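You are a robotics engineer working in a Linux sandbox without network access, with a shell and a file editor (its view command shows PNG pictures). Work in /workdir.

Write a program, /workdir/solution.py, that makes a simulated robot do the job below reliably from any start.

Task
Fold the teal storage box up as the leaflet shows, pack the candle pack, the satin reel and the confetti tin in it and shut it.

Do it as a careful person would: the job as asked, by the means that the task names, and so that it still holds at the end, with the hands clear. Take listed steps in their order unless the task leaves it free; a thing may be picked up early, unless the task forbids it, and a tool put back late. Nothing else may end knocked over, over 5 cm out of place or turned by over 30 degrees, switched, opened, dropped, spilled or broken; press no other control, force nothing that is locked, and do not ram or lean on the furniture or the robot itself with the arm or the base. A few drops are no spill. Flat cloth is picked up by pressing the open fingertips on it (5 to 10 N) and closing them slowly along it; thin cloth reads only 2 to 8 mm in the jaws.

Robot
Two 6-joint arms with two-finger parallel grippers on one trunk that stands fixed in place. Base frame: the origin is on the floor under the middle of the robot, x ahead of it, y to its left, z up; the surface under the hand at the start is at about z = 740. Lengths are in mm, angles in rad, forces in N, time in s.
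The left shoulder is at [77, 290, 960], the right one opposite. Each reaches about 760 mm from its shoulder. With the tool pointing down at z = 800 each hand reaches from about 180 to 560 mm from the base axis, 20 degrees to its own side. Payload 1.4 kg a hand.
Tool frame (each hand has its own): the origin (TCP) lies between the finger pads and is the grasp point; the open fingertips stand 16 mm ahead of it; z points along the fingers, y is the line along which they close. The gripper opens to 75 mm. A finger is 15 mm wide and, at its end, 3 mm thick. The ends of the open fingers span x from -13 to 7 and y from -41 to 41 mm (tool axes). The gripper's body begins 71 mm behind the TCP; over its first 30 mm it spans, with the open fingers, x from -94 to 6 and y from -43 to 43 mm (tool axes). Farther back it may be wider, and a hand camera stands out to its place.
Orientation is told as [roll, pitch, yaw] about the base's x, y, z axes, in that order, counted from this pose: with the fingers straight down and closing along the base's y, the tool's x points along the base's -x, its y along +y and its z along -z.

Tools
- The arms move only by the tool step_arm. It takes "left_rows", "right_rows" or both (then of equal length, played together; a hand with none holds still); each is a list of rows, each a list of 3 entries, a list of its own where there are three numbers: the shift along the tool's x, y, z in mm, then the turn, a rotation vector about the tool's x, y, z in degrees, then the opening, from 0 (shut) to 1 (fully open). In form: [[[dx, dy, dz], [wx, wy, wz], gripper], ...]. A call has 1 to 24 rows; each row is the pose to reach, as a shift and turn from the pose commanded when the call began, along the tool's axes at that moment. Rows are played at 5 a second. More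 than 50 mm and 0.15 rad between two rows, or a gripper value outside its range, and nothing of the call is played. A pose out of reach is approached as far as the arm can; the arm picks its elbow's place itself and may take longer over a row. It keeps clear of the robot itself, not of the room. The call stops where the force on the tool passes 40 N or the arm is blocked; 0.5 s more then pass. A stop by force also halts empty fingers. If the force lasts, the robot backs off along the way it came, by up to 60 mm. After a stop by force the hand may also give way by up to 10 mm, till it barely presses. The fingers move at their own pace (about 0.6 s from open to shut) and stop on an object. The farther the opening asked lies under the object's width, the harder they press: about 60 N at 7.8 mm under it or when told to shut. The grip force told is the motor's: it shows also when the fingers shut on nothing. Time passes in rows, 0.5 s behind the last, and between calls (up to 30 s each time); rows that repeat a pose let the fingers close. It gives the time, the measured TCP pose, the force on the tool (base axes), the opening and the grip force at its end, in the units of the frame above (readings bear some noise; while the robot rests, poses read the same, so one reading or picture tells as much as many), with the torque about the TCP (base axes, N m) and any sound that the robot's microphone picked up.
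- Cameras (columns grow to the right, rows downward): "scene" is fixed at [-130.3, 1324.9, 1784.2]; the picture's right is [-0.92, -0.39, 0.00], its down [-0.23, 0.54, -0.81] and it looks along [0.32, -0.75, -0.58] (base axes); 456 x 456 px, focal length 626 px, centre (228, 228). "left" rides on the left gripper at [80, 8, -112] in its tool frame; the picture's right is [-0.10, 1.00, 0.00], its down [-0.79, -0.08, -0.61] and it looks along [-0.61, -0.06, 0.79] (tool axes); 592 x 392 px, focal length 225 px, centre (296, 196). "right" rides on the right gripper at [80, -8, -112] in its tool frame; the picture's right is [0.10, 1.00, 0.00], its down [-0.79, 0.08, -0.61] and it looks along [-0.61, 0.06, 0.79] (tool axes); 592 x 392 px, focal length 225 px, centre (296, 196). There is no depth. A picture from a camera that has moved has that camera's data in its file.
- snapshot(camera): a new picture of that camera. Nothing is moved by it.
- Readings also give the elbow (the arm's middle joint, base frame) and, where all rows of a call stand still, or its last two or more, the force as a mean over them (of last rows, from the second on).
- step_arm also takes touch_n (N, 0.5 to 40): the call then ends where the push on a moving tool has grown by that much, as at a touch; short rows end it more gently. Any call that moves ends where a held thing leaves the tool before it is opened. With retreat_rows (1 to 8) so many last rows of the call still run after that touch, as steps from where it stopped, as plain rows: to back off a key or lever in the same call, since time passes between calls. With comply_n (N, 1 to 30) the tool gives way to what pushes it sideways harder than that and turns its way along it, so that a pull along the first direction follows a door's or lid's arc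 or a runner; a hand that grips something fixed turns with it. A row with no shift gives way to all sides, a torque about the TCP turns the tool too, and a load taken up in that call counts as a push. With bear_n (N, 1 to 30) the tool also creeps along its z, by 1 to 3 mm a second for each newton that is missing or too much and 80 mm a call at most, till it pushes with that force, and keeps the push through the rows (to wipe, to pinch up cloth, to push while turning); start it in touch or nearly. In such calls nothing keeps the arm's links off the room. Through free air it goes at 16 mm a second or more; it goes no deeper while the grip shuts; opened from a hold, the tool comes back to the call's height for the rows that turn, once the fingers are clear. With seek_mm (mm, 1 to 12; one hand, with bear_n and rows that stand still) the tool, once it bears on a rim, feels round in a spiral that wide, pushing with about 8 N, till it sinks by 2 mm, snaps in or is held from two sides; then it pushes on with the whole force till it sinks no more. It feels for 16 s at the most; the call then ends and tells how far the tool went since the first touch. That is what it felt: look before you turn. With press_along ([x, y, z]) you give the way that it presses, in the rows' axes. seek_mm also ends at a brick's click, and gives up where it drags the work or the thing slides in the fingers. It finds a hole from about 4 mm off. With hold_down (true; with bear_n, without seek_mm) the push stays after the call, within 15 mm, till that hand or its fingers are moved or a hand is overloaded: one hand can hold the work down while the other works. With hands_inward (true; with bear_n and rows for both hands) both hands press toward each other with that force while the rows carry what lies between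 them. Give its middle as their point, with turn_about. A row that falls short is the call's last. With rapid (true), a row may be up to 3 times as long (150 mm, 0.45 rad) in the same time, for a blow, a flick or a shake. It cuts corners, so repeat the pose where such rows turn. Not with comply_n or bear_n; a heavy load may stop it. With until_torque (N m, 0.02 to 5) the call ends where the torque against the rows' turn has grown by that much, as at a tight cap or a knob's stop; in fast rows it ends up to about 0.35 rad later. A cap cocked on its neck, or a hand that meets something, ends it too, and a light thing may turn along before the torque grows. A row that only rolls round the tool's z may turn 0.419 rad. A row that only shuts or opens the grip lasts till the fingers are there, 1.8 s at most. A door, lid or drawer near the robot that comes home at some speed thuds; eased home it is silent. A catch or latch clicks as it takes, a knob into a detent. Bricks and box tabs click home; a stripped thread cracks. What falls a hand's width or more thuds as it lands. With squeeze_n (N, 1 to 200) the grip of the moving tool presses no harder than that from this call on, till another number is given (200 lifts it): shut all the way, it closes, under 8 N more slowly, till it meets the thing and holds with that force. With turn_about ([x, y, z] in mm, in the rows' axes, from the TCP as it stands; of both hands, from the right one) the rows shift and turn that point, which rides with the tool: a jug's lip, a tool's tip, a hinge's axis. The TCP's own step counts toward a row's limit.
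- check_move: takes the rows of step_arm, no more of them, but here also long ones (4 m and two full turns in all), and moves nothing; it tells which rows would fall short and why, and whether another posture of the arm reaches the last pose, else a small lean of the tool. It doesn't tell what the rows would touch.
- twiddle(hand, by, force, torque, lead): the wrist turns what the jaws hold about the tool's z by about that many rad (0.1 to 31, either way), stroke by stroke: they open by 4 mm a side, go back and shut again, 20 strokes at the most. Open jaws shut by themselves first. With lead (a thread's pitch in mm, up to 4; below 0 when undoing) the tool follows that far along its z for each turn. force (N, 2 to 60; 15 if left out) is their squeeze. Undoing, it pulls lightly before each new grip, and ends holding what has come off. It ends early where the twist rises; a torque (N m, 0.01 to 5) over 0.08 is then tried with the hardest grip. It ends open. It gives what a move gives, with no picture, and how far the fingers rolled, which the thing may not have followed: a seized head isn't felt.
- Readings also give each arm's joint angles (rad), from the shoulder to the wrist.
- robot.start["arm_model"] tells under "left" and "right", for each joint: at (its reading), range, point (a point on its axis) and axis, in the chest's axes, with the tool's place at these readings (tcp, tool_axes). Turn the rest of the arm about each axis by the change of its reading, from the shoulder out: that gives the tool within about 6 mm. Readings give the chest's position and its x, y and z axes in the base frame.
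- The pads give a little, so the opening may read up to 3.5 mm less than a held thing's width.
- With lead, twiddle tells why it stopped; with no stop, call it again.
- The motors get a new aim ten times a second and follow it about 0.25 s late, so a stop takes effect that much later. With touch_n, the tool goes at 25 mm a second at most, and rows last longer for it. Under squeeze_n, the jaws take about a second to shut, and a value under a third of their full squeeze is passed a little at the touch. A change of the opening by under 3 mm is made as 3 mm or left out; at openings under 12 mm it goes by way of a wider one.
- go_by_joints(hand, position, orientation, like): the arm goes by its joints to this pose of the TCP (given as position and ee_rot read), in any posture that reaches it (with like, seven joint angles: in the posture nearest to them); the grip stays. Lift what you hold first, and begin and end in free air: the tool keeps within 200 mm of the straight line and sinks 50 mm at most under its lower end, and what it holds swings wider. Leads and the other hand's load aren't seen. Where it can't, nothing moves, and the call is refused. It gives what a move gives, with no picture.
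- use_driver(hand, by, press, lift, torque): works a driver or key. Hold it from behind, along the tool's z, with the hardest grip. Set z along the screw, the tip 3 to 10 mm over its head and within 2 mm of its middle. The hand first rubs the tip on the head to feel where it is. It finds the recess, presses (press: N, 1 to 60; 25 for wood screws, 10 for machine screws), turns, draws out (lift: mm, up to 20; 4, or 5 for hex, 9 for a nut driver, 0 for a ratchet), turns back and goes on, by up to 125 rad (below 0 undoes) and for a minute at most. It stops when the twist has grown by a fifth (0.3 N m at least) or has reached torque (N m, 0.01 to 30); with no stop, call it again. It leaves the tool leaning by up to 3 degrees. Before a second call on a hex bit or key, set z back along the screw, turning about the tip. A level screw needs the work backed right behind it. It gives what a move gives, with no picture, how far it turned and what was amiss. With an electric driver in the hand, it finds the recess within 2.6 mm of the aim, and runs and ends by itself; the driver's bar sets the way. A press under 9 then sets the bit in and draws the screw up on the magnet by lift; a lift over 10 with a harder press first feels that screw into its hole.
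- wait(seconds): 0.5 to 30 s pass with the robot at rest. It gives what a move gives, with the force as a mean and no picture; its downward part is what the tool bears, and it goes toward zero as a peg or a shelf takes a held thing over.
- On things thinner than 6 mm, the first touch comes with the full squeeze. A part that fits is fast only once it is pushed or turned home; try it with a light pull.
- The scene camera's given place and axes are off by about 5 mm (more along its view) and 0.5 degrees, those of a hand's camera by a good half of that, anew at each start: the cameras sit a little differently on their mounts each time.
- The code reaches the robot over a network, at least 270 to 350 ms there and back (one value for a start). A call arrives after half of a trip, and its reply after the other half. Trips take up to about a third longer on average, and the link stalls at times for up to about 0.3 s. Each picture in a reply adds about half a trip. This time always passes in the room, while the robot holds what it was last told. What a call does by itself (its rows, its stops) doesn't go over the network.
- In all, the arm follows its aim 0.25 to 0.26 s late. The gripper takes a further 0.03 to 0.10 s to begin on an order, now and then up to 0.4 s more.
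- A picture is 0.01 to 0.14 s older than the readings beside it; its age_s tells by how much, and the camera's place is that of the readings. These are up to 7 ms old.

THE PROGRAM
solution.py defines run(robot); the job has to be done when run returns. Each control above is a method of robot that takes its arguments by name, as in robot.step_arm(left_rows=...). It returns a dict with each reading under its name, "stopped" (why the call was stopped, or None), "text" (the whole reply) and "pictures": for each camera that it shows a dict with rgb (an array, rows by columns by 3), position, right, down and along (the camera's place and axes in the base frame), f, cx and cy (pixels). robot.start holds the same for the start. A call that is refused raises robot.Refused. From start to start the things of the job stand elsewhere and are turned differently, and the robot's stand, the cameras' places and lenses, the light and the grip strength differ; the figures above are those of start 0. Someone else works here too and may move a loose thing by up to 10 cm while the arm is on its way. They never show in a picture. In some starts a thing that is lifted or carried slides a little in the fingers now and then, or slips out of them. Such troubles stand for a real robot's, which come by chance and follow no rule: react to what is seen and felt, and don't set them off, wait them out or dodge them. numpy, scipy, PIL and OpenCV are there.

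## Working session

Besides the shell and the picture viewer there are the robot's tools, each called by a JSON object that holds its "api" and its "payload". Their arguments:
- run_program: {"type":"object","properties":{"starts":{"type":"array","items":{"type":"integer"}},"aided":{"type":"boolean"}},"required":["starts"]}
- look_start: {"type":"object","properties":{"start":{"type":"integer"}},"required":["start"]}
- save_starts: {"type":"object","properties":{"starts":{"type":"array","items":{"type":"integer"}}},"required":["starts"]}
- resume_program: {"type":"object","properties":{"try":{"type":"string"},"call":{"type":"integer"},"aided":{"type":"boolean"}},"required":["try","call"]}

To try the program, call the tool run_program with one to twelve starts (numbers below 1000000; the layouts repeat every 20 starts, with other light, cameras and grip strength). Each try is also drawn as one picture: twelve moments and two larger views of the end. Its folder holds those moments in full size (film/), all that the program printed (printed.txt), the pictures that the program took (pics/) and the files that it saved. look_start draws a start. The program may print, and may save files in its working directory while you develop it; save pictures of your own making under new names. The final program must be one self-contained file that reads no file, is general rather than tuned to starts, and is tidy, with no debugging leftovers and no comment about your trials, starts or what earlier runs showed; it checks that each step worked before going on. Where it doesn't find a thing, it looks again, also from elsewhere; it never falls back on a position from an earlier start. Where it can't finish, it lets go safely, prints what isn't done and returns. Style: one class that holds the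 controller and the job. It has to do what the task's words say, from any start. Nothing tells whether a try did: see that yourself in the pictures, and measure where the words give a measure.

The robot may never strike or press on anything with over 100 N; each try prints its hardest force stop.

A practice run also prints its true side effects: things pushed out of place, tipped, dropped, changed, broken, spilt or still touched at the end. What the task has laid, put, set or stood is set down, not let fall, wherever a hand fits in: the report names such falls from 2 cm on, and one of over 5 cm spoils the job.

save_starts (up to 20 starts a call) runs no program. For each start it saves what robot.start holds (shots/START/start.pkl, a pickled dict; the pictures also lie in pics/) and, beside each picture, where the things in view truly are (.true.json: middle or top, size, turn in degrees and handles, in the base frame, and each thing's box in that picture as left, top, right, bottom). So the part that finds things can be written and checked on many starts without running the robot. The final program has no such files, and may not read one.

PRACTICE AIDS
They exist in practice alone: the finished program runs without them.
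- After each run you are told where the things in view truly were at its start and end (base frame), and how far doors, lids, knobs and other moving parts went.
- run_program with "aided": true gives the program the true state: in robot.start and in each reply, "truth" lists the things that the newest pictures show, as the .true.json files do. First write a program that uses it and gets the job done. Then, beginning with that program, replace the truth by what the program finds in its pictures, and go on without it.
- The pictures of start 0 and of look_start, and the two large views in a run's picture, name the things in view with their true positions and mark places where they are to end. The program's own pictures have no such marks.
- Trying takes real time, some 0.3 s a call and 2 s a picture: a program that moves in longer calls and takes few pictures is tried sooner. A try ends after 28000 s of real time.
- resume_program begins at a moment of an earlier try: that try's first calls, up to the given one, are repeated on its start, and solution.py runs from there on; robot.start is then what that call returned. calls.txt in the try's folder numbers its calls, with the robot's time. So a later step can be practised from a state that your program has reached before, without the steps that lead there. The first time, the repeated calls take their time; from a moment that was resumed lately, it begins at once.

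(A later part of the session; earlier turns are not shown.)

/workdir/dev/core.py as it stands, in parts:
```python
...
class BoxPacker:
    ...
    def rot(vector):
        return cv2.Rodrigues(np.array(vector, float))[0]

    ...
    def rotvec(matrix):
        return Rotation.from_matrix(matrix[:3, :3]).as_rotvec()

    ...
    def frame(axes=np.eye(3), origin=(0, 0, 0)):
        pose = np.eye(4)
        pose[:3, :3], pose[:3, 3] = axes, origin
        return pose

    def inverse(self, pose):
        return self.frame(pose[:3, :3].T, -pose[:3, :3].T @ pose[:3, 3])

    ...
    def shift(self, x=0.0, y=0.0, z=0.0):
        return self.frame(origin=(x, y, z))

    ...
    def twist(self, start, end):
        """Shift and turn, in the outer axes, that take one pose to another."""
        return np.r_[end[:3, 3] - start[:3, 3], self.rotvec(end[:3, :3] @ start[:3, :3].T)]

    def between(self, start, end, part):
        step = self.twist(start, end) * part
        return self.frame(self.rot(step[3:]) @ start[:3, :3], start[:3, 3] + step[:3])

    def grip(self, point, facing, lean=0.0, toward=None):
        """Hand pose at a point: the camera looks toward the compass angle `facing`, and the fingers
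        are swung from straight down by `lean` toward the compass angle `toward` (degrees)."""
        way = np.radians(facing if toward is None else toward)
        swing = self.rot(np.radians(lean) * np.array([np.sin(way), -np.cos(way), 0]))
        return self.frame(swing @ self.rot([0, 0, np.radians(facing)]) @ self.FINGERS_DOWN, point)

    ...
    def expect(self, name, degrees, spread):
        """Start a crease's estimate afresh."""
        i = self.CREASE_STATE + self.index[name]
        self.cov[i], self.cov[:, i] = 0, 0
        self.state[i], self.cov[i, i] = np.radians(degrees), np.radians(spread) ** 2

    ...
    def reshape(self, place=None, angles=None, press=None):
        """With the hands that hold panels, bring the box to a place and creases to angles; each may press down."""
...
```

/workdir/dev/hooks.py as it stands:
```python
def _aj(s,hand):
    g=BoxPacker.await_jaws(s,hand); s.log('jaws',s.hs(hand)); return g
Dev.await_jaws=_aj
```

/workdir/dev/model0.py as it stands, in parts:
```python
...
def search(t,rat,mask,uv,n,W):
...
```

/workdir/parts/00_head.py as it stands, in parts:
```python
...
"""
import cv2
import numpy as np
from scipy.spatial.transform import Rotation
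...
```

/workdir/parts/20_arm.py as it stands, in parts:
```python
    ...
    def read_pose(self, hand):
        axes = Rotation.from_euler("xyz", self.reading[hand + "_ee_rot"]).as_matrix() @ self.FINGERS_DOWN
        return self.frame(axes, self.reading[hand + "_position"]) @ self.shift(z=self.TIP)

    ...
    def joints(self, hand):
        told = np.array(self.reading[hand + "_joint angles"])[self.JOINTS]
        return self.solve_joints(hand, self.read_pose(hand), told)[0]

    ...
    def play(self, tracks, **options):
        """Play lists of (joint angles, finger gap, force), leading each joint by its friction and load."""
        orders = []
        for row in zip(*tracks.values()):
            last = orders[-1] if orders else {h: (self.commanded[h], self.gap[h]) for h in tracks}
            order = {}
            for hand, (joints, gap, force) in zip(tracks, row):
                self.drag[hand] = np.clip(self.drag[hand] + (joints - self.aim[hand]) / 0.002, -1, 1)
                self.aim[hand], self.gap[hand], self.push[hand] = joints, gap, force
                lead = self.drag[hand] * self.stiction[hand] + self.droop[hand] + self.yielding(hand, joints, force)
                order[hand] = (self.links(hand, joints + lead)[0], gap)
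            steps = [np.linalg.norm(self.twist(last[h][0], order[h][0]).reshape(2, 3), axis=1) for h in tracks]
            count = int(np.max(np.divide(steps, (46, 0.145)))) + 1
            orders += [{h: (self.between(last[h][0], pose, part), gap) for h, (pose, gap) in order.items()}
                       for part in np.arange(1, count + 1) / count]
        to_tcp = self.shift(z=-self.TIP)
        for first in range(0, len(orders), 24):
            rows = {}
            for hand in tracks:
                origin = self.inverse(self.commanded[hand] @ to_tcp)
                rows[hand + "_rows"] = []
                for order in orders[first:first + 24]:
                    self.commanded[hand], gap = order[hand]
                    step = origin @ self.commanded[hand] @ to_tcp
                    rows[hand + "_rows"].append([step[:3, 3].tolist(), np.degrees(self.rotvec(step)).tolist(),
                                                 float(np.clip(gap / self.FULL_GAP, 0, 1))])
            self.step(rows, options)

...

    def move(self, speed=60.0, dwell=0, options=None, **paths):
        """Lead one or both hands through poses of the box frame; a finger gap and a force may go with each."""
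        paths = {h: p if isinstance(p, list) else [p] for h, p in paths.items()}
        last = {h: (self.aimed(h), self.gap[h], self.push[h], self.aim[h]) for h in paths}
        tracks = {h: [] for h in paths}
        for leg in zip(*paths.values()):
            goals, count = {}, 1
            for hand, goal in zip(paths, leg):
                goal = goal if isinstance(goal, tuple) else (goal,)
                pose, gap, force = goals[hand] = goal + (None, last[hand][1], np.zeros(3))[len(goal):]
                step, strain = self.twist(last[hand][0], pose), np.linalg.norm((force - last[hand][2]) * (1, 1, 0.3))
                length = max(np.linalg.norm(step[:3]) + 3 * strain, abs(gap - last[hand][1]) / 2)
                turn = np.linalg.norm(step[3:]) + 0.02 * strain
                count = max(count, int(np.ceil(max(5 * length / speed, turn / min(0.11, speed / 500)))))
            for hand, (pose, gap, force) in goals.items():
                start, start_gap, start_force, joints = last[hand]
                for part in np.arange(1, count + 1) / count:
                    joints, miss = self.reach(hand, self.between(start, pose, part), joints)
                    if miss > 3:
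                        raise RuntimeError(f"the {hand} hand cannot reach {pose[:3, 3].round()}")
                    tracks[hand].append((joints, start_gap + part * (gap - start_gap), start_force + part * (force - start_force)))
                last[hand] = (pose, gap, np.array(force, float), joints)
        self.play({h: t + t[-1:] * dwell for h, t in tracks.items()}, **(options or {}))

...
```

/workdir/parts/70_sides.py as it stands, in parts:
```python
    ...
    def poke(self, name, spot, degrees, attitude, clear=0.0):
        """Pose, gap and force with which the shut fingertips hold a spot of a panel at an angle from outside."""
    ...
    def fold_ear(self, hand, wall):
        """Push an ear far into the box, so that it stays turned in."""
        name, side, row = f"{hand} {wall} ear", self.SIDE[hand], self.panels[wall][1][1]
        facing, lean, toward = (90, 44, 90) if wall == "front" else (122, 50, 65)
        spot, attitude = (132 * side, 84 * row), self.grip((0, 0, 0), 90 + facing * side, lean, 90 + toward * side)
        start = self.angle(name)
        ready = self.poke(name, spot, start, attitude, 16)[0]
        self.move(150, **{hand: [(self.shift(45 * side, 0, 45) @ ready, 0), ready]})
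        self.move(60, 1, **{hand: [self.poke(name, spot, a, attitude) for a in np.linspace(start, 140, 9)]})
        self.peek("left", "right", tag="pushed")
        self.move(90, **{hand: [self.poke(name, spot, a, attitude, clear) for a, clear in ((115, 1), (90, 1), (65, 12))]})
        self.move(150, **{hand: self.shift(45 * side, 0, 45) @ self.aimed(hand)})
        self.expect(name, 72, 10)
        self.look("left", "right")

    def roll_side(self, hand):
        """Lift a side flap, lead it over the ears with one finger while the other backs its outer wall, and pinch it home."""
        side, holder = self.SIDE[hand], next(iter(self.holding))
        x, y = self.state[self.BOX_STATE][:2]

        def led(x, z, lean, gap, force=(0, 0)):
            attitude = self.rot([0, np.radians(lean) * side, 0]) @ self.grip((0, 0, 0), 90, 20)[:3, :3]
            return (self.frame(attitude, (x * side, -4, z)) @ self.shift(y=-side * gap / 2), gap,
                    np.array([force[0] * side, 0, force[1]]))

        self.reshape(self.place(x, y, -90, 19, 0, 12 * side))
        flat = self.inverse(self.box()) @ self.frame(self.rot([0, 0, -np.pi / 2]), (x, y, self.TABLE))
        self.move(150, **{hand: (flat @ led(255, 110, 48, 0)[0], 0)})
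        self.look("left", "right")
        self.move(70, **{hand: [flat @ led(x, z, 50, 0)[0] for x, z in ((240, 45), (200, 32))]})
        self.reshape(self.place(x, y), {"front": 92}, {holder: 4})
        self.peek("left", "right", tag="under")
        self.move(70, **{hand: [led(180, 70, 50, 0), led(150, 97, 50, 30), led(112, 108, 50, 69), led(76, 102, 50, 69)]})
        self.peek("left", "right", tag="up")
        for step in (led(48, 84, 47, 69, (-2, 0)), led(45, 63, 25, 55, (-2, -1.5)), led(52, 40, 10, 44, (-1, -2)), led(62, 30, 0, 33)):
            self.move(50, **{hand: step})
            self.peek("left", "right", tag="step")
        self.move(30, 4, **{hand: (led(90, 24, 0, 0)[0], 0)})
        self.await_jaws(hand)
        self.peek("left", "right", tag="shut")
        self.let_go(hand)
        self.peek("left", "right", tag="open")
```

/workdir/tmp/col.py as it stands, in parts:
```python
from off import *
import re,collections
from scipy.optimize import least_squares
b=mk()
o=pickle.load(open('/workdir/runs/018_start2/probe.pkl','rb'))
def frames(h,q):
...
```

View /workdir/tmp/a.png

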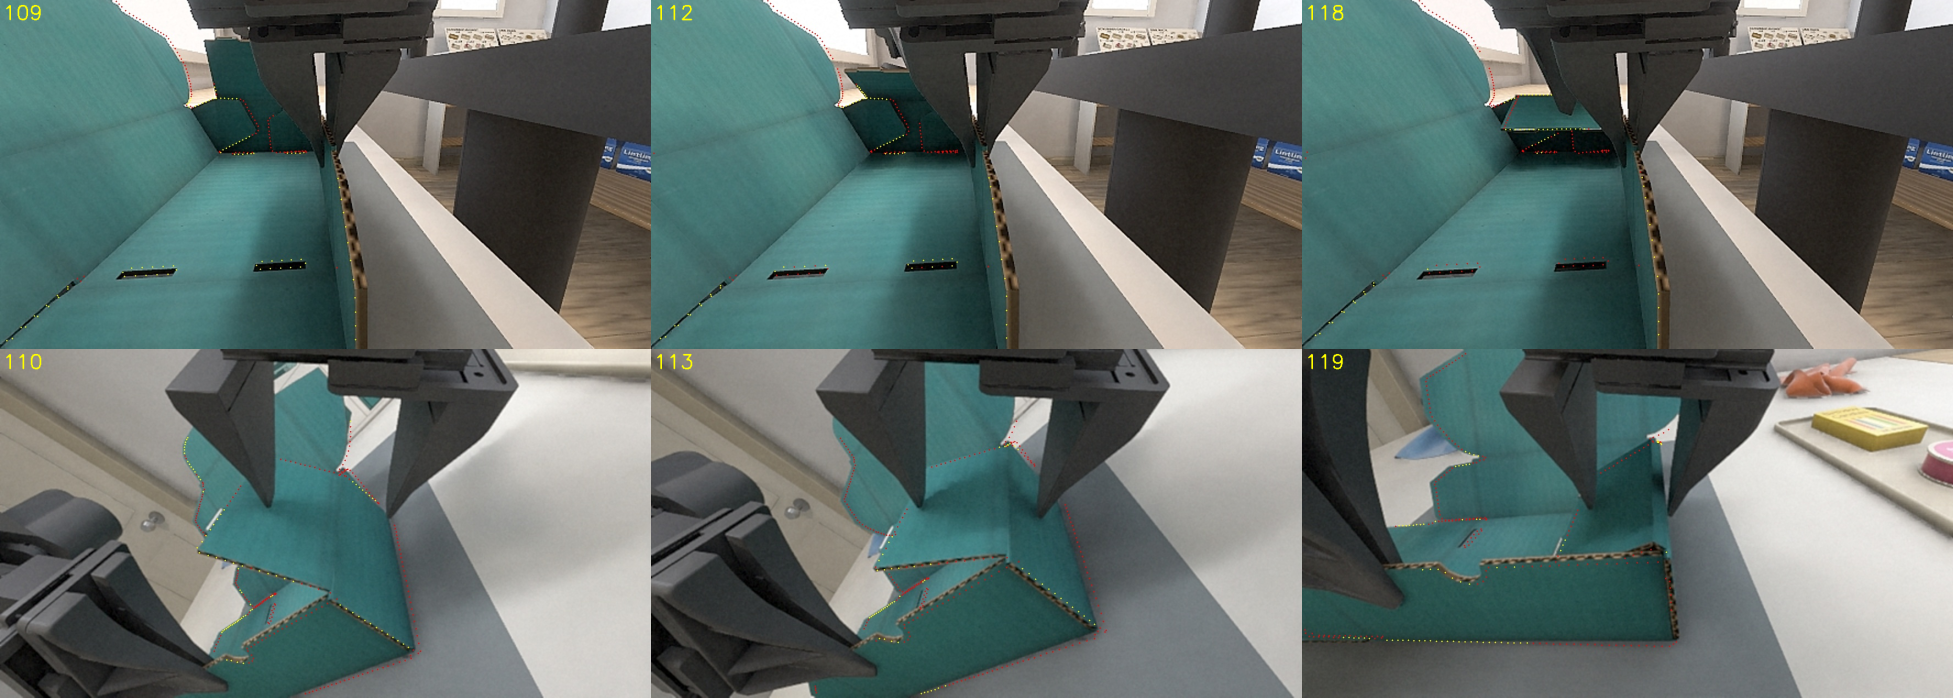

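```bash
cd /workdir && python3 - <<'E'
p='parts/20_arm.py'; s=open(p).read()
a=s.index('        to_tcp = self.shift(z=-self.TIP)'); b=s.index('    def move(')
s=s[:a]+'''        while orders:
            orders = orders[self.step(orders[:24], options):]

    def step(self, orders, options):
        """One call of step_arm through commanded poses and gaps; gives how many of them are done."""
        to_tcp, rows, owners = self.shift(z=-self.TIP), {hand + "_rows": [] for hand in orders[0]}, []
        origins = {hand: self.inverse(self.commanded[hand] @ to_tcp) for hand in orders[0]}
        for number, order in enumerate(orders, 1):
            steps = [np.linalg.norm(self.twist(self.commanded[h], order[h][0]).reshape(2, 3), axis=1) for h in order]
            count = int(np.max(np.divide(steps, (46, 0.145)))) + 1
            if len(owners) + count > 24:
                break
            owners += [number] * count
            for hand, (pose, gap) in order.items():
                for part in np.arange(1, count + 1) / count:
                    row = origins[hand] @ self.between(self.commanded[hand], pose, part) @ to_tcp
                    rows[hand + "_rows"].append([row[:3, 3].tolist(), np.degrees(self.rotvec(row)).tolist(),
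                                                 float(np.clip(gap / self.FULL_GAP, 0, 1))])
                self.commanded[hand] = pose
        self.reading = self.robot.step_arm(**rows, **options)
        trouble = self.reading["stopped"] or ("out of reach" in self.reading["text"] and "out of reach")
        if not trouble:
            return owners[-1]
        self.commanded.update({hand: self.read_pose(hand) for hand in origins})
        if "left the tool" in trouble:
            row = re.search(r"row (\\d+)", trouble)
            return owners[min(int(row[1]), len(owners)) - 1 if row else -1]
        for hand in origins:
            self.aim[hand], self.push[hand] = self.joints(hand), np.zeros(3)
        raise RuntimeError(f"a move fell short: {trouble}")

'''+s[b:]
a=s.index('            last = orders[-1] if orders'); b=s.index('            order = {}')
s=s[:a]+s[b:]
a=s.index('            steps = [np.linalg.norm(self.twist(last[h][0], order'); b=s.index('        while orders:')
s=s[:a]+'            orders.append(order)\n'+s[b:]
open(p,'w').write(s)
p='parts/00_head.py'; s=open(p).read()
s=s.replace('import cv2\n','import re\n\nimport cv2\n'); open(p,'w').write(s)
E
sed -n '/def play/,/def step/p' parts/20_arm.py
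cat >> dev/hooks.py <<'E'
def led(d, x, z, lean, gap, force=(0, 0), side=1):
    attitude = d.rot([0, np.radians(lean) * side, 0]) @ d.grip((0, 0, 0), 90, 20)[:3, :3]
    return (d.frame(attitude, (x * side, -4, z)) @ d.shift(y=-side * gap / 2), gap, np.array([force[0] * side, 0, force[1]]))
E
./B "d.move(50,right=led(d,62,30,0,33)); d.peek('left','right')
d.move(30,right=led(d,78,26,0,18)); d.peek('left','right')
d.move(30,4,{'squeeze_n':12},right=led(d,90,24,0,0)); d.await_jaws('right'); d.peek('left','right')
d.move(30,4,{'squeeze_n':200},right=led(d,90,23,0,0)); d.await_jaws('right'); d.peek('left','right')
d.move(30,4,right=led(d,90,23,0,0,(0,-20))); d.peek('left','right')
d.move(30,4,right=led(d,90,23,0,0))
d.let_go('right'); d.peek('left','right')" 039 119
```

```text
    def play(self, tracks, **options):
        """Play lists of (joint angles, finger gap, force), leading each joint by its friction and load."""
        orders = []
        for row in zip(*tracks.values()):
            order = {}
            for hand, (joints, gap, force) in zip(tracks, row):
                self.drag[hand] = np.clip(self.drag[hand] + (joints - self.aim[hand]) / 0.002, -1, 1)
                self.aim[hand], self.gap[hand], self.push[hand] = joints, gap, force
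                lead = self.drag[hand] * self.stiction[hand] + self.droop[hand] + self.yielding(hand, joints, force)
                order[hand] = (self.links(hand, joints + lead)[0], gap)
            orders.append(order)
        while orders:
            orders = orders[self.step(orders[:24], options):]

    def step(self, orders, options):
```

{"api": "resume_program", "payload": {"try": "039_start0", "call": 119, "aided": true}}

```text
start 0: the program ran to its end; ended at 207 s after 21 calls; force stops 0; side effects: box front is still touched; box right inner is still touched; picture: runs/040_start0/film.png
truly, at the start (base frame, mm): teal storage box middle [388.0, 138.0, 741.0], turned -102.0 degrees; candle pack middle [543.0, -152.0, 753.0], turned -80.0 degrees; teal storage box inside top [392.0, 137.0, 743.0], turned -102.0 degrees; satin reel middle [448.0, -162.0, 754.0], turned -93.0 degrees; confetti tin middle [369.0, -172.0, 754.0], turned -73.0 degrees; parts tray middle [463.0, -161.0, 745.0], turned -83.0 degrees; teal storage box front wall middle [303.0, 156.0, 741.0], turned to 0.0 degrees (shut 90.0, open 0.0); teal storage box right inner wall middle [347.0, -49.0, 741.0], turned to 0.0 degrees (shut 90.0, open 0.0); teal storage box right front ear middle [280.0, 44.0, 741.0], turned to -0.0 degrees (shut 90.0, open 0.0); teal storage box right wall top middle [354.0, -17.0, 741.0], turned to 0.0 degrees (shut 90.0, open 0.0); teal storage box right outer wall middle [361.0, 16.0, 741.0], turned to -0.0 degrees (shut 90.0, open 0.0); teal storage box left front ear middle [329.0, 268.0, 741.0], turned to -0.0 degrees (shut 90.0, open 0.0); teal storage box right back ear middle [447.0, 7.0, 741.0], turned to 0.0 degrees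 (shut 90.0, open 0.0); teal storage box back wall middle [473.0, 119.0, 741.0], turned to -0.0 degrees (shut 90.0, open 0.0); teal storage box left outer wall middle [414.0, 259.0, 741.0], turned to -0.0 degrees (shut 90.0, open 0.0); teal storage box left wall top middle [421.0, 292.0, 741.0], turned to 0.0 degrees (shut 90.0, open 0.0)
truly, at the end (base frame, mm): teal storage box middle [391.0, 162.0, 742.0], turned -91.0 degrees; candle pack middle [543.0, -152.0, 753.0], turned -80.0 degrees; teal storage box inside top [395.0, 162.0, 743.0], turned -91.0 degrees; satin reel middle [448.0, -162.0, 754.0], turned -93.0 degrees; confetti tin middle [369.0, -172.0, 754.0], turned -73.0 degrees; teal storage box right inner wall middle [390.0, 68.0, 810.0], turned to 71.0 degrees (shut 90.0, open 0.0); teal storage box front wall middle [336.0, 163.0, 772.0], turned to 92.0 degrees (shut 90.0, open 0.0); teal storage box right wall top middle [390.0, 39.0, 798.0], turned to 31.7 degrees (shut 90.0, open 0.0); teal storage box left front ear middle [338.0, 278.0, 771.0], turned to 0.0 degrees (shut 90.0, open 0.0); teal storage box right front ear middle [360.0, 72.0, 770.0], turned to 88.5 degrees (shut 90.0, open 0.0); teal storage box right outer wall middle [390.0, 54.0, 768.0], turned to 60.5 degrees (shut 90.0, open 0.0); teal storage box right back ear middle [437.0, 65.0, 778.0], turned to 76.0 degrees (shut 90.0, open 0.0); teal storage box left outer wall middle [393.0, 286.0, 742.0], turned to 0.7 degrees (shut 90.0, open 0.0); teal storage box left wall top middle [394.0, 320.0, 742.0], turned to 1.2 degrees (shut 90.0, open 0.0); teal storage box right lid wing middle [497.0, 56.0, 847.0], turned to 0.6 degrees (shut 90.0, open 0.0); teal storage box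 back wall middle [461.0, 161.0, 769.0], turned to 64.7 degrees (shut 90.0, open 0.0)
truly, parts that move: teal storage box front wall turns from 90 (shut) to 0 (open) degrees: 0 at the start, 0 to 92.4 on the way, 92 at the end; teal storage box right inner wall turns from 90 (shut) to 0 (open) degrees: 0 at the start, 0 to 113.1 on the way, 71 at the end; teal storage box right front ear turns from 90 (shut) to 0 (open) degrees: -0 at the start, -0 to 100.9 on the way, 88.5 at the end; teal storage box right wall top turns from 90 (shut) to 0 (open) degrees: 0 at the start, 0 to 58.8 on the way, 31.7 at the end; teal storage box right outer wall turns from 90 (shut) to 0 (open) degrees: -0 at the start, -0 to 90.7 on the way, 60.5 at the end; teal storage box left front ear turns from 90 (shut) to 0 (open) degrees: -0 at the start, -0 to -0 on the way, 0 at the end; teal storage box right back ear turns from 90 (shut) to 0 (open) degrees: 0 at the start, 0 to 99.1 on the way, 76 at the end; teal storage box back wall turns from 90 (shut) to 0 (open) degrees: -0 at the start, -0 to 64.7 on the way, 64.7 at the end
```

```bash
cd /workdir && ./L 0 | cut -c1-260
```

```text
/workdir/runs/040_start0
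[120] !! ['stopped in row 2 (right hand): the held thing left the tool; the commanded pose is now the measured one']
[122]  box 390,161,742 y-90 t0 B=63 F=91 Lt=1 Rbe=92 Rfe=90 Ri=95 Ro=90 Rt=33 | l [-46.2 -53.4  38.7] off[-3.6  2.5 -1.3] F[ 0 -1  1] g2.6 | r [76.  -1.2 51.1] off[-2.5  2.8 21.1] F[0 1 1] g32.8
[125]  box 391,162,742 y-91 t0 B=63 F=91 Lt=1 Rbe=89 Rfe=89 Ri=112 Ro=89 Rt=24 | l [-46.6 -52.6  38.5] off[-4.   3.3 -1.5] F[-3 -1 -1] g2.6 | r [79.9 -0.5 50.3] off[-7.1  3.5 24.3] F[ 6 -3  8] g25.5
[127] jaws r [80.7  0.8 51.7] off[-9.3  4.8 27.7] F[-2  0  8] g26.2
[129]  box 391,162,742 y-91 t0 B=63 F=91 Lt=1 Rbe=89 Rfe=89 Ri=108 Ro=89 Rt=25 | l [-46.9 -52.2  38.3] off[-4.3  3.7 -1.7] F[-1 -1 -1] g2.6 | r [80.7  0.8 51.7] off[-9.3  4.8 27.7] F[-2  0  8] g26.2
[131] jaws r [81.6  0.6 51.4] off[-8.4  4.6 28.4] F[ 1 -1 10] g23.3
[133]  box 392,162,741 y-91 t0 B=64 F=91 Lt=1 Rbe=89 Rfe=89 Ri=113 Ro=89 Rt=22 | l [-46.9 -52.   38.3] off[-4.3  3.9 -1.7] F[-2  0  0] g2.6 | r [81.6  0.6 51.4] off[-8.4  4.6 28.4] F[ 1 -1 10] g23.3
[136]  box 392,162,741 y-91 t0 B=64 F=91 Lt=1 Rbe=89 Rfe=89 Ri=113 Ro=89 Rt=22 | l [-47.1 -52.1  38.1] off[-4.5  3.8 -1.9] F[-1  0  0] g2.6 | r [86.1 -2.8 42.6] off[-3.9  1.2 19.6] F[ 3 -2 28] g23.1
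[140]  box 391,162,742 y-91 t0 B=64 F=92 Lt=1 Rbe=76 Rfe=88 Ri=71 Ro=60 Rt=31 | l [-47.1 -52.   38.3] off[-4.5  3.8 -1.7] F[0 0 1] g2.4 | r [ 86.4 -18.9  85. ] off[ 3.3 -3.3 -8.3] F[-3  4 -1] g40.5
[140] end 206.0 cpu 1
```

```bash
cd /workdir && ./B "d.peek('left','right')
d.reshape(None,{'back':150,'front':52},{'left':-5,'right':5}); d.peek('left','right','scene')
d.reading=d.robot.wait(seconds=30); d.peek('left','right')
d.reshape(d.place(385, 160, -90, 70, 0), {'back': 90, 'front': 54}); d.look('left','right')
d.let_go('right'); d.reshape(d.place(385, 160), {'front': 90}); d.peek('left','right')" 037 56
```

```text
(no output)
```

{"api": "resume_program", "payload": {"try": "037_start0", "call": 56, "aided": true}}

```text
start 0: the program ran to its end; ended at 135 s after 16 calls; force stops 0; side effects: box front is still touched; picture: runs/041_start0/film.png
truly, at the start (base frame, mm): teal storage box middle [388.0, 138.0, 741.0], turned -102.0 degrees; candle pack middle [543.0, -152.0, 753.0], turned -80.0 degrees; teal storage box inside top [392.0, 137.0, 743.0], turned -102.0 degrees; satin reel middle [448.0, -162.0, 754.0], turned -93.0 degrees; confetti tin middle [369.0, -172.0, 754.0], turned -73.0 degrees; parts tray middle [463.0, -161.0, 745.0], turned -83.0 degrees; teal storage box front wall middle [303.0, 156.0, 741.0], turned to 0.0 degrees (shut 90.0, open 0.0); teal storage box right inner wall middle [347.0, -49.0, 741.0], turned to 0.0 degrees (shut 90.0, open 0.0); teal storage box right front ear middle [280.0, 44.0, 741.0], turned to -0.0 degrees (shut 90.0, open 0.0); teal storage box right wall top middle [354.0, -17.0, 741.0], turned to 0.0 degrees (shut 90.0, open 0.0); teal storage box right outer wall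 middle [361.0, 16.0, 741.0], turned to -0.0 degrees (shut 90.0, open 0.0); teal storage box left front ear middle [329.0, 268.0, 741.0], turned to -0.0 degrees (shut 90.0, open 0.0); teal storage box right back ear middle [447.0, 7.0, 741.0], turned to 0.0 degrees (shut 90.0, open 0.0); teal storage box back wall middle [473.0, 119.0, 741.0], turned to -0.0 degrees (shut 90.0, open 0.0); teal storage box left outer wall middle [414.0, 259.0, 741.0], turned to -0.0 degrees (shut 90.0, open 0.0); teal storage box left wall top middle [421.0, 292.0, 741.0], turned to 0.0 degrees (shut 90.0, open 0.0)
truly, at the end (base frame, mm): teal storage box middle [380.0, 156.0, 742.0], turned -91.0 degrees; candle pack middle [543.0, -152.0, 753.0], turned -80.0 degrees; teal storage box inside top [384.0, 156.0, 743.0], turned -91.0 degrees; confetti tin middle [369.0, -172.0, 754.0], turned -73.0 degrees; teal storage box front wall middle [323.0, 157.0, 772.0], turned to 88.7 degrees (shut 90.0, open 0.0); teal storage box right lid wing middle [463.0, 50.0, 855.0], turned to 0.9 degrees (shut 90.0, open 0.0); teal storage box left front ear middle [325.0, 272.0, 771.0], turned to 0.0 degrees (shut 90.0, open 0.0); teal storage box right back ear middle [442.0, 40.0, 770.0], turned to -0.2 degrees (shut 90.0, open 0.0); teal storage box left outer wall middle [382.0, 280.0, 742.0], turned to 0.1 degrees (shut 90.0, open 0.0); teal storage box back wall middle [444.0, 155.0, 771.0], turned to 76.3 degrees (shut 90.0, open 0.0); teal storage box right inner wall middle [377.0, -35.0, 743.0], turned to 0.1 degrees (shut 90.0, open 0.0); teal storage box right wall top middle [378.0, -2.0, 742.0], turned to 0.6 degrees (shut 90.0, open 0.0); teal storage box right outer wall middle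 [378.0, 32.0, 742.0], turned to 0.8 degrees (shut 90.0, open 0.0); teal storage box left wall top middle [383.0, 314.0, 742.0], turned to -0.1 degrees (shut 90.0, open 0.0); teal storage box left back ear middle [446.0, 270.0, 770.0], turned to -1.0 degrees (shut 90.0, open 0.0); teal storage box lid middle [465.0, 155.0, 854.0], turned to -0.7 degrees (shut 90.0, open 0.0)
truly, parts that move: teal storage box front wall turns from 90 (shut) to 0 (open) degrees: 0 at the start, 0 to 113.3 on the way, 88.7 at the end; teal storage box right inner wall turns from 90 (shut) to 0 (open) degrees: 0 at the start, 0 to 0.1 on the way, 0.1 at the end; teal storage box right front ear turns from 90 (shut) to 0 (open) degrees: -0 at the start, -0 to -0 on the way, -0 at the end; teal storage box right wall top turns from 90 (shut) to 0 (open) degrees: 0 at the start, 0 to 0.7 on the way, 0.6 at the end; teal storage box right outer wall turns from 90 (shut) to 0 (open) degrees: -0 at the start, -0.2 to 0.8 on the way, 0.8 at the end; teal storage box left front ear turns from 90 (shut) to 0 (open) degrees: -0 at the start, -0 to -0 on the way, 0 at the end; teal storage box right back ear turns from 90 (shut) to 0 (open) degrees: 0 at the start, -9.6 to 1.6 on the way, -0.2 at the end; teal storage box back wall turns from 90 (shut) to 0 (open) degrees: -0 at the start, -0.1 to 140.8 on the way, 76.3 at the end
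```

```bash
cd /workdir && ./L 0 | cut -c1-260
```

```text
/workdir/runs/041_start0
[58]  box 377,162,825 y-91 t10 B=137 F=60 Rbe=-3 lid=-3 | l [-39.3 -86.9  38.2] off[-3.4 -2.8 -6.8] F[-2 -1 -4] g2.9 | r [123.6  27.4  21.4] off[-3.5 -5.4 -1.5] F[ 0 -1  5] g2.6
[62]  box 367,167,820 y-94 t12 B=140 F=56 Rbe=-9 lid=-4 | l [-40.3 -88.3  35.7] off[-4.4 -5.4 -4.3] F[ 3  2 -4] g2.4 | r [123.7  25.9  16.7] off[ -2.1  -8.8 -11.6] F[-2  0  7] g2.9
[65]  box 367,167,820 y-94 t12 B=140 F=56 Rbe=-9 lid=-4 | l [-40.3 -89.   34.6] off[-4.4 -6.2 -5.4] F[ 3  1 -5] g2.4 | r [124.   25.9  15.1] off[ -1.8  -8.8 -13.2] F[-2  1  6] g3.1
[68] l98/144 r127/155 box 382,163,811 y-89 t11 B=93 F=56 Rbe=-10 lid=-5 |T box 379,160,810 y-89 t11 B=92 F=55 Lo=-1 Rbe=-4
[72]  box 380,156,742 y-91 t0 B=76 F=88 Lbe=-1 | l [-42.1 -57.5  51. ] off[ 0.9 -0.6  2.1] F[-2 -5  0] g2.2 | r [162.5  50.9 121.9] off[-0.2  0.  -1.6] F[-2  2 -1] g40.3
[72] end 133.7 cpu 2
```

```bash
cd /workdir && ./B "def rest():
    d.reshape(d.place(385, 160, -90, 70, 8), {'back': 82, 'front': 54}); d.look('left','right')
    p=d.where('right'); d.holding.pop('right'); d.move(40,4,right=(p,40)); d.peek('left','right',tag='REST')
    d.move(40,4,right=(p,0)); d.grasp('right','back',80); d.look('left','right')
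def over():
    d.reshape(d.place(385, 160, -88, 85, 18), {'back': 149, 'front': 48}, {'left': -2, 'right': 2}); d.peek('left','right',tag='OVER')
d.hush=1
rest(); over(); rest(); over(); d.reading=d.robot.wait(seconds=8); rest(); over(); d.reading=d.robot.wait(seconds=30); rest(); over()
for i in range(3): d.reading=d.robot.wait(seconds=30)
rest()" 037 56
```

```text
(no output)
```

{"api": "resume_program", "payload": {"try": "037_start0", "call": 56, "aided": true}}

```text
start 0: the program ran to its end; ended at 100 s after 8 calls; force stops 0; side effects: box front is still touched; picture: runs/042_start0/film.png
truly, at the start (base frame, mm): teal storage box middle [388.0, 138.0, 741.0], turned -102.0 degrees; candle pack middle [543.0, -152.0, 753.0], turned -80.0 degrees; teal storage box inside top [392.0, 137.0, 743.0], turned -102.0 degrees; satin reel middle [448.0, -162.0, 754.0], turned -93.0 degrees; confetti tin middle [369.0, -172.0, 754.0], turned -73.0 degrees; parts tray middle [463.0, -161.0, 745.0], turned -83.0 degrees; teal storage box front wall middle [303.0, 156.0, 741.0], turned to 0.0 degrees (shut 90.0, open 0.0); teal storage box right inner wall middle [347.0, -49.0, 741.0], turned to 0.0 degrees (shut 90.0, open 0.0); teal storage box right front ear middle [280.0, 44.0, 741.0], turned to -0.0 degrees (shut 90.0, open 0.0); teal storage box right wall top middle [354.0, -17.0, 741.0], turned to 0.0 degrees (shut 90.0, open 0.0); teal storage box right outer wall middle [361.0, 16.0, 741.0], turned to -0.0 degrees (shut 90.0, open 0.0); teal storage box left front ear middle [329.0, 268.0, 741.0], turned to -0.0 degrees (shut 90.0, open 0.0); teal storage box right back ear middle [447.0, 7.0, 741.0], turned to 0.0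 degrees (shut 90.0, open 0.0); teal storage box back wall middle [473.0, 119.0, 741.0], turned to -0.0 degrees (shut 90.0, open 0.0); teal storage box left outer wall middle [414.0, 259.0, 741.0], turned to -0.0 degrees (shut 90.0, open 0.0); teal storage box left wall top middle [421.0, 292.0, 741.0], turned to 0.0 degrees (shut 90.0, open 0.0)
truly, at the end (base frame, mm): teal storage box middle [371.0, 159.0, 782.0], turned -90.0 degrees; candle pack middle [543.0, -152.0, 753.0], turned -80.0 degrees; teal storage box inside top [376.0, 159.0, 782.0], turned -90.0 degrees; satin reel middle [448.0, -162.0, 754.0], turned -93.0 degrees; teal storage box front wall middle [310.0, 157.0, 838.0], turned to 35.4 degrees (shut 90.0, open 0.0); teal storage box right back ear middle [444.0, 45.0, 766.0], turned to 0.9 degrees (shut 90.0, open 0.0); teal storage box right lid wing middle [517.0, 53.0, 815.0], turned to 0.6 degrees (shut 90.0, open 0.0); teal storage box left front ear middle [311.0, 272.0, 841.0], turned to 0.0 degrees (shut 90.0, open 0.0); teal storage box right outer wall middle [371.0, 35.0, 777.0], turned to 0.0 degrees (shut 90.0, open 0.0); teal storage box right wall top middle [371.0, 2.0, 776.0], turned to 0.7 degrees (shut 90.0, open 0.0); teal storage box right inner wall middle [371.0, -32.0, 775.0], turned to -0.0 degrees (shut 90.0, open 0.0); teal storage box right front ear middle [310.0, 43.0, 832.0], turned to -0.0 degrees (shut 90.0, open 0.0); teal storage box left outer wall middle [372.0, 283.0, 787.0], turned to -1.0 degrees (shut 90.0, open 0.0); teal storage box lid middle [517.0, 157.0, 818.0], turned to -0.9 degrees (shut 90.0, open 0.0); teal storage box back wall middle [446.0, 159.0, 772.0], turned to 63.8 degrees (shut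 90.0, open 0.0); teal storage box left wall top middle [372.0, 317.0, 788.0], turned to -0.1 degrees (shut 90.0, open 0.0)
truly, parts that move: teal storage box front wall turns from 90 (shut) to 0 (open) degrees: 0 at the start, 0 to 60.8 on the way, 35.4 at the end; teal storage box right inner wall turns from 90 (shut) to 0 (open) degrees: 0 at the start, 0 to 0 on the way, -0 at the end; teal storage box right front ear turns from 90 (shut) to 0 (open) degrees: -0 at the start, -0 to -0 on the way, -0 at the end; teal storage box right wall top turns from 90 (shut) to 0 (open) degrees: 0 at the start, 0 to 0.7 on the way, 0.7 at the end; teal storage box right outer wall turns from 90 (shut) to 0 (open) degrees: -0 at the start, -0 to 0.1 on the way, 0 at the end; teal storage box left front ear turns from 90 (shut) to 0 (open) degrees: -0 at the start, -0 to -0 on the way, 0 at the end; teal storage box right back ear turns from 90 (shut) to 0 (open) degrees: 0 at the start, -3.8 to 0.9 on the way, 0.9 at the end; teal storage box back wall turns from 90 (shut) to 0 (open) degrees: -0 at the start, -0 to 137.3 on the way, 63.8 at the end
```

```bash
cd /workdir && ./L 0 | grep -v jaws | cut -c1-200
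```

```text
/workdir/runs/042_start0
[62] REST box 372,159,783 y-90 t30 B=63 F=35 Lo=-1 lid=-1 | l [-40.9 -80.9  43.6] off[-0.  -2.1 -3.2] F[-1  1  0] g2.6 | r [123.4  66.2  36.5] off[-0.5  1.1 -0. ] F[1 0 1] g40.0
[64] rest(); over(); rest(); over(); d.reading=d.robot.wait(seconds=8); rest(); over(); d.reading=d.robot.wait(seconds=30); rest(); over() / d.move(40,4,right=(p,0)); d.grasp('right','back',80); d.loo
[64] end 99.6 cpu 1
```

```bash
cd /workdir && ./B "def rest():
    d.reshape(d.place(385, 160, -90, 18, 0, 12), {'back': 80, 'front': 62}); d.look('left','right')
    p=d.where('right'); d.holding.pop('right'); d.move(40,4,right=(p,40)); d.peek('left','right',tag='REST')
    d.move(40,4,right=(p,0)); d.grasp('right','back',80); d.look('left','right')
def over():
    d.reshape(d.place(385, 160, -88, 85, 18), {'back': 149, 'front': 48}, {'left': -2, 'right': 2}); d.peek('left','right',tag='OVER')
d.hush=1
rest(); over(); rest(); over(); d.reading=d.robot.wait(seconds=8); rest(); over(); d.reading=d.robot.wait(seconds=30); rest(); over()
for i in range(3): d.reading=d.robot.wait(seconds=30)
rest()" 037 56
```

```text
(no output)
```

{"api": "resume_program", "payload": {"try": "037_start0", "call": 56, "aided": true}}

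```text
start 0: the program ran to its end; ended at 119 s after 21 calls; force stops 0; side effects: box front is still touched; box right dust is still touched; picture: runs/043_start0/film.png
truly, at the start (base frame, mm): teal storage box middle [388.0, 138.0, 741.0], turned -102.0 degrees; candle pack middle [543.0, -152.0, 753.0], turned -80.0 degrees; teal storage box inside top [392.0, 137.0, 743.0], turned -102.0 degrees; satin reel middle [448.0, -162.0, 754.0], turned -93.0 degrees; confetti tin middle [369.0, -172.0, 754.0], turned -73.0 degrees; parts tray middle [463.0, -161.0, 745.0], turned -83.0 degrees; teal storage box front wall middle [303.0, 156.0, 741.0], turned to 0.0 degrees (shut 90.0, open 0.0); teal storage box right inner wall middle [347.0, -49.0, 741.0], turned to 0.0 degrees (shut 90.0, open 0.0); teal storage box right front ear middle [280.0, 44.0, 741.0], turned to -0.0 degrees (shut 90.0, open 0.0); teal storage box right wall top middle [354.0, -17.0, 741.0], turned to 0.0 degrees (shut 90.0, open 0.0); teal storage box right outer wall middle [361.0, 16.0, 741.0], turned to -0.0 degrees (shut 90.0, open 0.0); teal storage box left front ear middle [329.0, 268.0, 741.0], turned to -0.0 degrees (shut 90.0, open 0.0); teal storage box right back ear middle [447.0, 7.0, 741.0], turned to 0.0 degrees (shut 90.0, open 0.0); teal storage box back wall middle [473.0, 119.0, 741.0], turned to -0.0 degrees (shut 90.0, open 0.0); teal storage box left outer wall middle [414.0, 259.0, 741.0], turned to -0.0 degrees (shut 90.0, open 0.0); teal storage box left wall top middle [421.0, 292.0, 741.0], turned to 0.0 degrees (shut 90.0, open 0.0)
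truly, at the end (base frame, mm): teal storage box middle [383.0, 158.0, 755.0], turned -89.0 degrees; candle pack middle [543.0, -152.0, 753.0], turned -80.0 degrees; teal storage box inside top [387.0, 158.0, 757.0], turned -89.0 degrees; satin reel middle [448.0, -162.0, 754.0], turned -93.0 degrees; teal storage box right back ear middle [444.0, 48.0, 796.0], turned to 1.3 degrees (shut 90.0, open 0.0); teal storage box right lid wing middle [447.0, 68.0, 882.0], turned to 3.9 degrees (shut 90.0, open 0.0); teal storage box front wall middle [312.0, 159.0, 781.0], turned to 60.9 degrees (shut 90.0, open 0.0); teal storage box left front ear middle [310.0, 274.0, 769.0], turned to 0.5 degrees (shut 90.0, open 0.0); teal storage box right outer wall middle [386.0, 35.0, 768.0], turned to -0.0 degrees (shut 90.0, open 0.0); teal storage box right wall top middle [387.0, 1.0, 772.0], turned to 0.6 degrees (shut 90.0, open 0.0); teal storage box right inner wall middle [387.0, -32.0, 776.0], turned to -0.0 degrees (shut 90.0, open 0.0); teal storage box left outer wall middle [381.0, 282.0, 744.0], turned to 2.3 degrees (shut 90.0, open 0.0); teal storage box right front ear middle [315.0, 45.0, 793.0], turned to -0.0 degrees (shut 90.0, open 0.0); teal storage box back wall middle [442.0, 163.0, 786.0], turned to 85.4 degrees (shut 90.0, open 0.0); teal storage box lid middle [447.0, 172.0, 871.0], turned to 2.1 degrees (shut 90.0, open 0.0); teal storage box left wall top middle [380.0, 315.0, 742.0], turned to 2.7 degrees (shut 90.0, open 0.0)
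truly, parts that move: teal storage box front wall turns from 90 (shut) to 0 (open) degrees: 0 at the start, 0 to 67.9 on the way, 60.9 at the end; teal storage box right inner wall turns from 90 (shut) to 0 (open) degrees: 0 at the start, 0 to 0 on the way, -0 at the end; teal storage box right front ear turns from 90 (shut) to 0 (open) degrees: -0 at the start, -0 to -0 on the way, -0 at the end; teal storage box right wall top turns from 90 (shut) to 0 (open) degrees: 0 at the start, 0 to 0.7 on the way, 0.6 at the end; teal storage box right outer wall turns from 90 (shut) to 0 (open) degrees: -0 at the start, -0 to 0.1 on the way, -0 at the end; teal storage box left front ear turns from 90 (shut) to 0 (open) degrees: -0 at the start, -0.1 to 0.5 on the way, 0.5 at the end; teal storage box right back ear turns from 90 (shut) to 0 (open) degrees: 0 at the start, -6.1 to 2.2 on the way, 1.3 at the end; teal storage box back wall turns from 90 (shut) to 0 (open) degrees: -0 at the start, -0 to 137.7 on the way, 85.4 at the end
```

```bash
cd /workdir && ./L 0 | grep -v jaws | cut -c1-200
```

```text
/workdir/runs/043_start0
[62] REST box 387,160,758 y-89 t7 B=71 F=61 Lo=2 Lt=3 Rbe=1 lid=-1 | l [-40.7 -75.2  45.5] off[1.4 4.1 3.2] F[ 1 -1  5] g2.6 | r [124.7  67.2  37.1] off[0.8 2.2 0.5] F[ 0  0 -1] g40.0
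[69] OVER box 374,163,819 y-89 t16 B=137 F=58 Rbe=-6 lid=-2 | l [-37.2 -84.2  41.4] off[-2.8 -0.2 -3.2] F[-1  0 -4] g2.6 | r [124.   23.7  24.3] off[-6.3 -7.6 -1. ] F[-1 -2  6] g1.8
[75] REST box 383,158,756 y-89 t6 B=79 F=60 Lbe=-1 Lo=2 Lt=2 Rbe=1 | l [-39.1 -76.   46.6] off[1.7 1.  1.7] F[0 0 5] g2.6 | r [124.6  64.8  51.4] off[0.7 1.9 1. ] F[0 0 0] g39.6
[77] rest(); over(); rest(); over(); d.reading=d.robot.wait(seconds=8); rest(); over(); d.reading=d.robot.wait(seconds=30); rest(); over() / d.move(40,4,right=(p,0)); d.grasp('right','back',80); d.loo
[77] end 118.6 cpu 3
```

```bash
cd /workdir && ./B "def rest():
    d.reshape(d.place(385, 160, -90, 18, 0, 12), {'back': 88, 'front': 62}); d.look('left','right')
    p=d.where('right'); d.holding.pop('right'); d.move(40,4,right=(p,40)); d.peek('left','right',tag='REST')
    p=d.swing('back',d.angle('back')-90)@d.grip((124,56.5,30),180,68)
    d.move(40,4,right=[p,(p,0)]); d.grasp('right','back',d.angle('back')); d.look('left','right')
def over():
    d.reshape(d.place(385, 160, -88, 85, 18), {'back': 149, 'front': 48}, {'left': -2, 'right': 2}); d.peek('left','right',tag='OVER')
d.hush=1
d.reading=d.robot.wait(seconds=30)
rest()
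for i in range(4): over(); rest()" 037 56
```

```text
(no output)
```

{"api": "resume_program", "payload": {"try": "037_start0", "call": 56, "aided": true}}

```text
start 0: the program ran to its end; ended at 206 s after 63 calls; force stops 0; side effects: box front is still touched; box right back ear is still touched; picture: runs/044_start0/film.png
truly, at the start (base frame, mm): teal storage box middle [388.0, 138.0, 741.0], turned -102.0 degrees; candle pack middle [543.0, -152.0, 753.0], turned -80.0 degrees; teal storage box inside top [392.0, 137.0, 743.0], turned -102.0 degrees; satin reel middle [448.0, -162.0, 754.0], turned -93.0 degrees; confetti tin middle [369.0, -172.0, 754.0], turned -73.0 degrees; parts tray middle [463.0, -161.0, 745.0], turned -83.0 degrees; teal storage box front wall middle [303.0, 156.0, 741.0], turned to 0.0 degrees (shut 90.0, open 0.0); teal storage box right inner wall middle [347.0, -49.0, 741.0], turned to 0.0 degrees (shut 90.0, open 0.0); teal storage box right front ear middle [280.0, 44.0, 741.0], turned to -0.0 degrees (shut 90.0, open 0.0); teal storage box right wall top middle [354.0, -17.0, 741.0], turned to 0.0 degrees (shut 90.0, open 0.0); teal storage box right outer wall middle [361.0, 16.0, 741.0], turned to -0.0 degrees (shut 90.0, open 0.0); teal storage box left front ear middle [329.0, 268.0, 741.0], turned to -0.0 degrees (shut 90.0, open 0.0); teal storage box right back ear middle [447.0, 7.0, 741.0], turned to 0.0 degrees (shut 90.0, open 0.0); teal storage box back wall middle [473.0, 119.0, 741.0], turned to -0.0 degrees (shut 90.0, open 0.0); teal storage box left outer wall middle [414.0, 259.0, 741.0], turned to -0.0 degrees (shut 90.0, open 0.0); teal storage box left wall top middle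 [421.0, 292.0, 741.0], turned to 0.0 degrees (shut 90.0, open 0.0)
truly, at the end (base frame, mm): teal storage box middle [382.0, 158.0, 757.0], turned -89.0 degrees; candle pack middle [543.0, -152.0, 753.0], turned -80.0 degrees; teal storage box inside top [386.0, 158.0, 759.0], turned -89.0 degrees; satin reel middle [448.0, -162.0, 754.0], turned -93.0 degrees; teal storage box right back ear middle [444.0, 48.0, 800.0], turned to -0.5 degrees (shut 90.0, open 0.0); teal storage box front wall middle [310.0, 159.0, 782.0], turned to 59.2 degrees (shut 90.0, open 0.0); teal storage box right lid wing middle [450.0, 69.0, 885.0], turned to 0.6 degrees (shut 90.0, open 0.0); teal storage box right outer wall middle [385.0, 35.0, 771.0], turned to -0.1 degrees (shut 90.0, open 0.0); teal storage box left front ear middle [308.0, 273.0, 769.0], turned to 1.5 degrees (shut 90.0, open 0.0); teal storage box right wall top middle [385.0, 1.0, 775.0], turned to 0.6 degrees (shut 90.0, open 0.0); teal storage box right inner wall middle [386.0, -32.0, 779.0], turned to -0.0 degrees (shut 90.0, open 0.0); teal storage box left outer wall middle [379.0, 281.0, 744.0], turned to 2.4 degrees (shut 90.0, open 0.0); teal storage box back wall middle [441.0, 163.0, 788.0], turned to 83.9 degrees (shut 90.0, open 0.0); teal storage box right front ear middle [313.0, 45.0, 794.0], turned to -0.0 degrees (shut 90.0, open 0.0); teal storage box lid middle [448.0, 173.0, 873.0], turned to 1.0 degrees (shut 90.0, open 0.0); teal storage box left wall top middle [379.0, 315.0, 742.0], turned to 2.9 degrees (shut 90.0, open 0.0)
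truly, parts that move: teal storage box front wall turns from 90 (shut) to 0 (open) degrees: 0 at the start, 0 to 68.4 on the way, 59.2 at the end; teal storage box right inner wall turns from 90 (shut) to 0 (open) degrees: 0 at the start, 0 to 0 on the way, -0 at the end; teal storage box right front ear turns from 90 (shut) to 0 (open) degrees: -0 at the start, -0 to -0 on the way, -0 at the end; teal storage box right wall top turns from 90 (shut) to 0 (open) degrees: 0 at the start, 0 to 0.7 on the way, 0.6 at the end; teal storage box right outer wall turns from 90 (shut) to 0 (open) degrees: -0 at the start, -0.1 to 0.1 on the way, -0.1 at the end; teal storage box left front ear turns from 90 (shut) to 0 (open) degrees: -0 at the start, -0 to 1.6 on the way, 1.5 at the end; teal storage box right back ear turns from 90 (shut) to 0 (open) degrees: 0 at the start, -5.8 to 1.4 on the way, -0.5 at the end; teal storage box back wall turns from 90 (shut) to 0 (open) degrees: -0 at the start, -0 to 138.5 on the way, 83.9 at the end
```

```bash
cd /workdir && ./L 0 | grep -v jaws | cut -c1-200
```

```text
/workdir/runs/044_start0
[63] REST box 386,159,758 y-90 t7 B=79 F=62 Lbe=-1 Lo=2 Lt=3 Rbe=1 | l [-41.3 -75.6  45.9] off[0.6 3.  2.7] F[ 2 -2  4] g2.6 | r [124.5  61.   36.8] off[ 0.7 -0.1 -0.1] F[-1  1  0] g40.0
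[70] OVER box 373,164,821 y-88 t13 B=138 F=61 Rbe=-5 lid=-6 tuck=-1 | l [-37.1 -83.3  42. ] off[-3.9 -1.1 -6.1] F[-1  0 -5] g2.6 | r [123.1  31.1  19.5] off[ -6.8 -10.2   1.5] F[ 0 -1  6] g1.8
[76] REST box 384,159,755 y-88 t6 B=80 F=58 Lbe=-1 Lo=2 Lt=2 Rbe=1 | l [-39.4 -75.6  48.6] off[0.1 1.1 1.1] F[ 1 -1  5] g2.6 | r [124.6  60.7  41.9] off[ 0.5 -0.   0.4] F[0 0 0] g39.6
[83] OVER box 375,163,821 y-89 t15 B=138 F=59 Rbe=-5 lid=-4 tuck=-1 | l [-37.5 -84.6  42.3] off[-4.3 -0.5 -5.3] F[-1  0 -6] g2.6 | r [123.   30.5  19.8] off[-5.6 -9.1 -1.1] F[ 0 -2  6] g1.8
[89] REST box 384,159,756 y-88 t6 B=80 F=58 Lbe=-1 Lfe=1 Lo=2 Lt=2 Rbe=1 | l [-38.7 -76.9  49.3] off[1.6 1.5 1.8] F[0 0 4] g2.6 | r [123.5  63.3  42.4] off[0.  3.3 1.4] F[-1  1 -1] g40.3
[96] OVER box 374,163,822 y-89 t14 B=138 F=60 Lfe=1 Rbe=-5 lid=-4 tuck=-1 | l [-37.8 -85.5  42.7] off[-3.1 -1.6 -4.7] F[ 1 -1 -6] g2.6 | r [122.4  30.3  19.7] off[-5.2 -9.3 -1. ] F[0 0 4] g1.8
[102] REST box 385,158,755 y-88 t6 B=80 F=56 Lfe=1 Lo=2 Lt=2 Rbe=1 | l [-40.3 -79.   48. ] off[2.6 2.6 1.2] F[ 0 -1  4] g2.6 | r [123.8  57.   42.5] off[ 1.5  0.3 -0.5] F[-2  3 -1] g39.6
[109] OVER box 370,163,820 y-88 t14 F=59 Lfe=1 Rbe=-5 lid=-4 | l [-36.6 -86.2  44.7] off[-4.7 -2.5 -7. ] F[ 1  0 -5] g2.6 | r [124.1  30.8  20.1] off[ -6.7 -10.7  -0.6] F[-1 -1  5] g2.0
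[115] REST box 383,158,757 y-89 t7 B=80 F=58 Lbe=-1 Lfe=1 Lo=2 Lt=3 Rbe=1 | l [-40.3 -79.4  49. ] off[1.  2.5 1.8] F[1 0 4] g2.6 | r [125.4  60.2  41.7] off[ 1.   0.8 -0.5] F[-1  2 -1] g40.3
[119] end 204.4 cpu 5
```

```bash
cd /workdir && python3 - <<'E'
p='parts/70_sides.py'; s=open(p).read()
s=s.replace("(led(48, 84, 47, 69, (-2, 0)), led(45, 63, 25, 55, (-2, -1.5)), led(52, 40, 10, 44, (-1, -2)), led(62, 30, 0, 33))","(led(49, 86, 48, 70, (-2, -0.5)), led(43, 64, 32, 62, (-1.5, -1.5)), led(48, 44, 16, 50, (0, -2.5)), led(60, 28, 2, 37, (0, -2.5)), led(74, 21, 0, 23, (0, -2))):\n            pass")
s=s.replace(":\n            pass:",":")
s=s.replace("led(90, 24, 0, 0)","led(90, 20, 0, 0)")
s=s.replace('self.move(60, 1, **{hand: [self.poke(name, spot, a, attitude) for a in np.linspace(start, 140, 9)]})','self.move(60, 12, **{hand: [self.poke(name, spot, a, attitude) for a in np.linspace(start, 138, 9)]})')
s=s.replace("((115, 1), (90, 1), (65, 12))","((115, 1), (95, 1), (75, 12))").replace("self.expect(name, 72, 10)","self.expect(name, 84, 5)")
open(p,'w').write(s)
E
./D "d.let_go('right'); d.reshape(d.place(385,160),{'front':62}); d.home('right'); d.let_go('left',back=25); d.peek('left','right')
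d.take_front('left'); d.reshape(d.place(385,160),{'front':90},{'left':2}); d.look('left','right')
d.fold_ear('right','front'); d.fold_ear('right','back')
d.move(100,right=d.shift(60,0,60)@d.aimed('right')); d.roll_side('right')" 044 63
```

```text
roll_side:move(70, **{hand: [flat @ l r j3 37@2 pl 62 tb 47 pan 3 Ri/fing@4 arm 250
roll_side:move(50, **{hand: step}) r j4 44@0 pl 64 tb 61 pan 4 Rfe/fing@0 arm 52
roll_side:move(30, 4, **{hand: (led(9 r j4 45@0 pl 65 tb 60 pan 2 Rfe/fing@1 arm 53
pause:play({hand: [(self.aim[hand r j4 46@0 pl 66 tb 60 pan 2 Rfe/fing@0 arm 54
```

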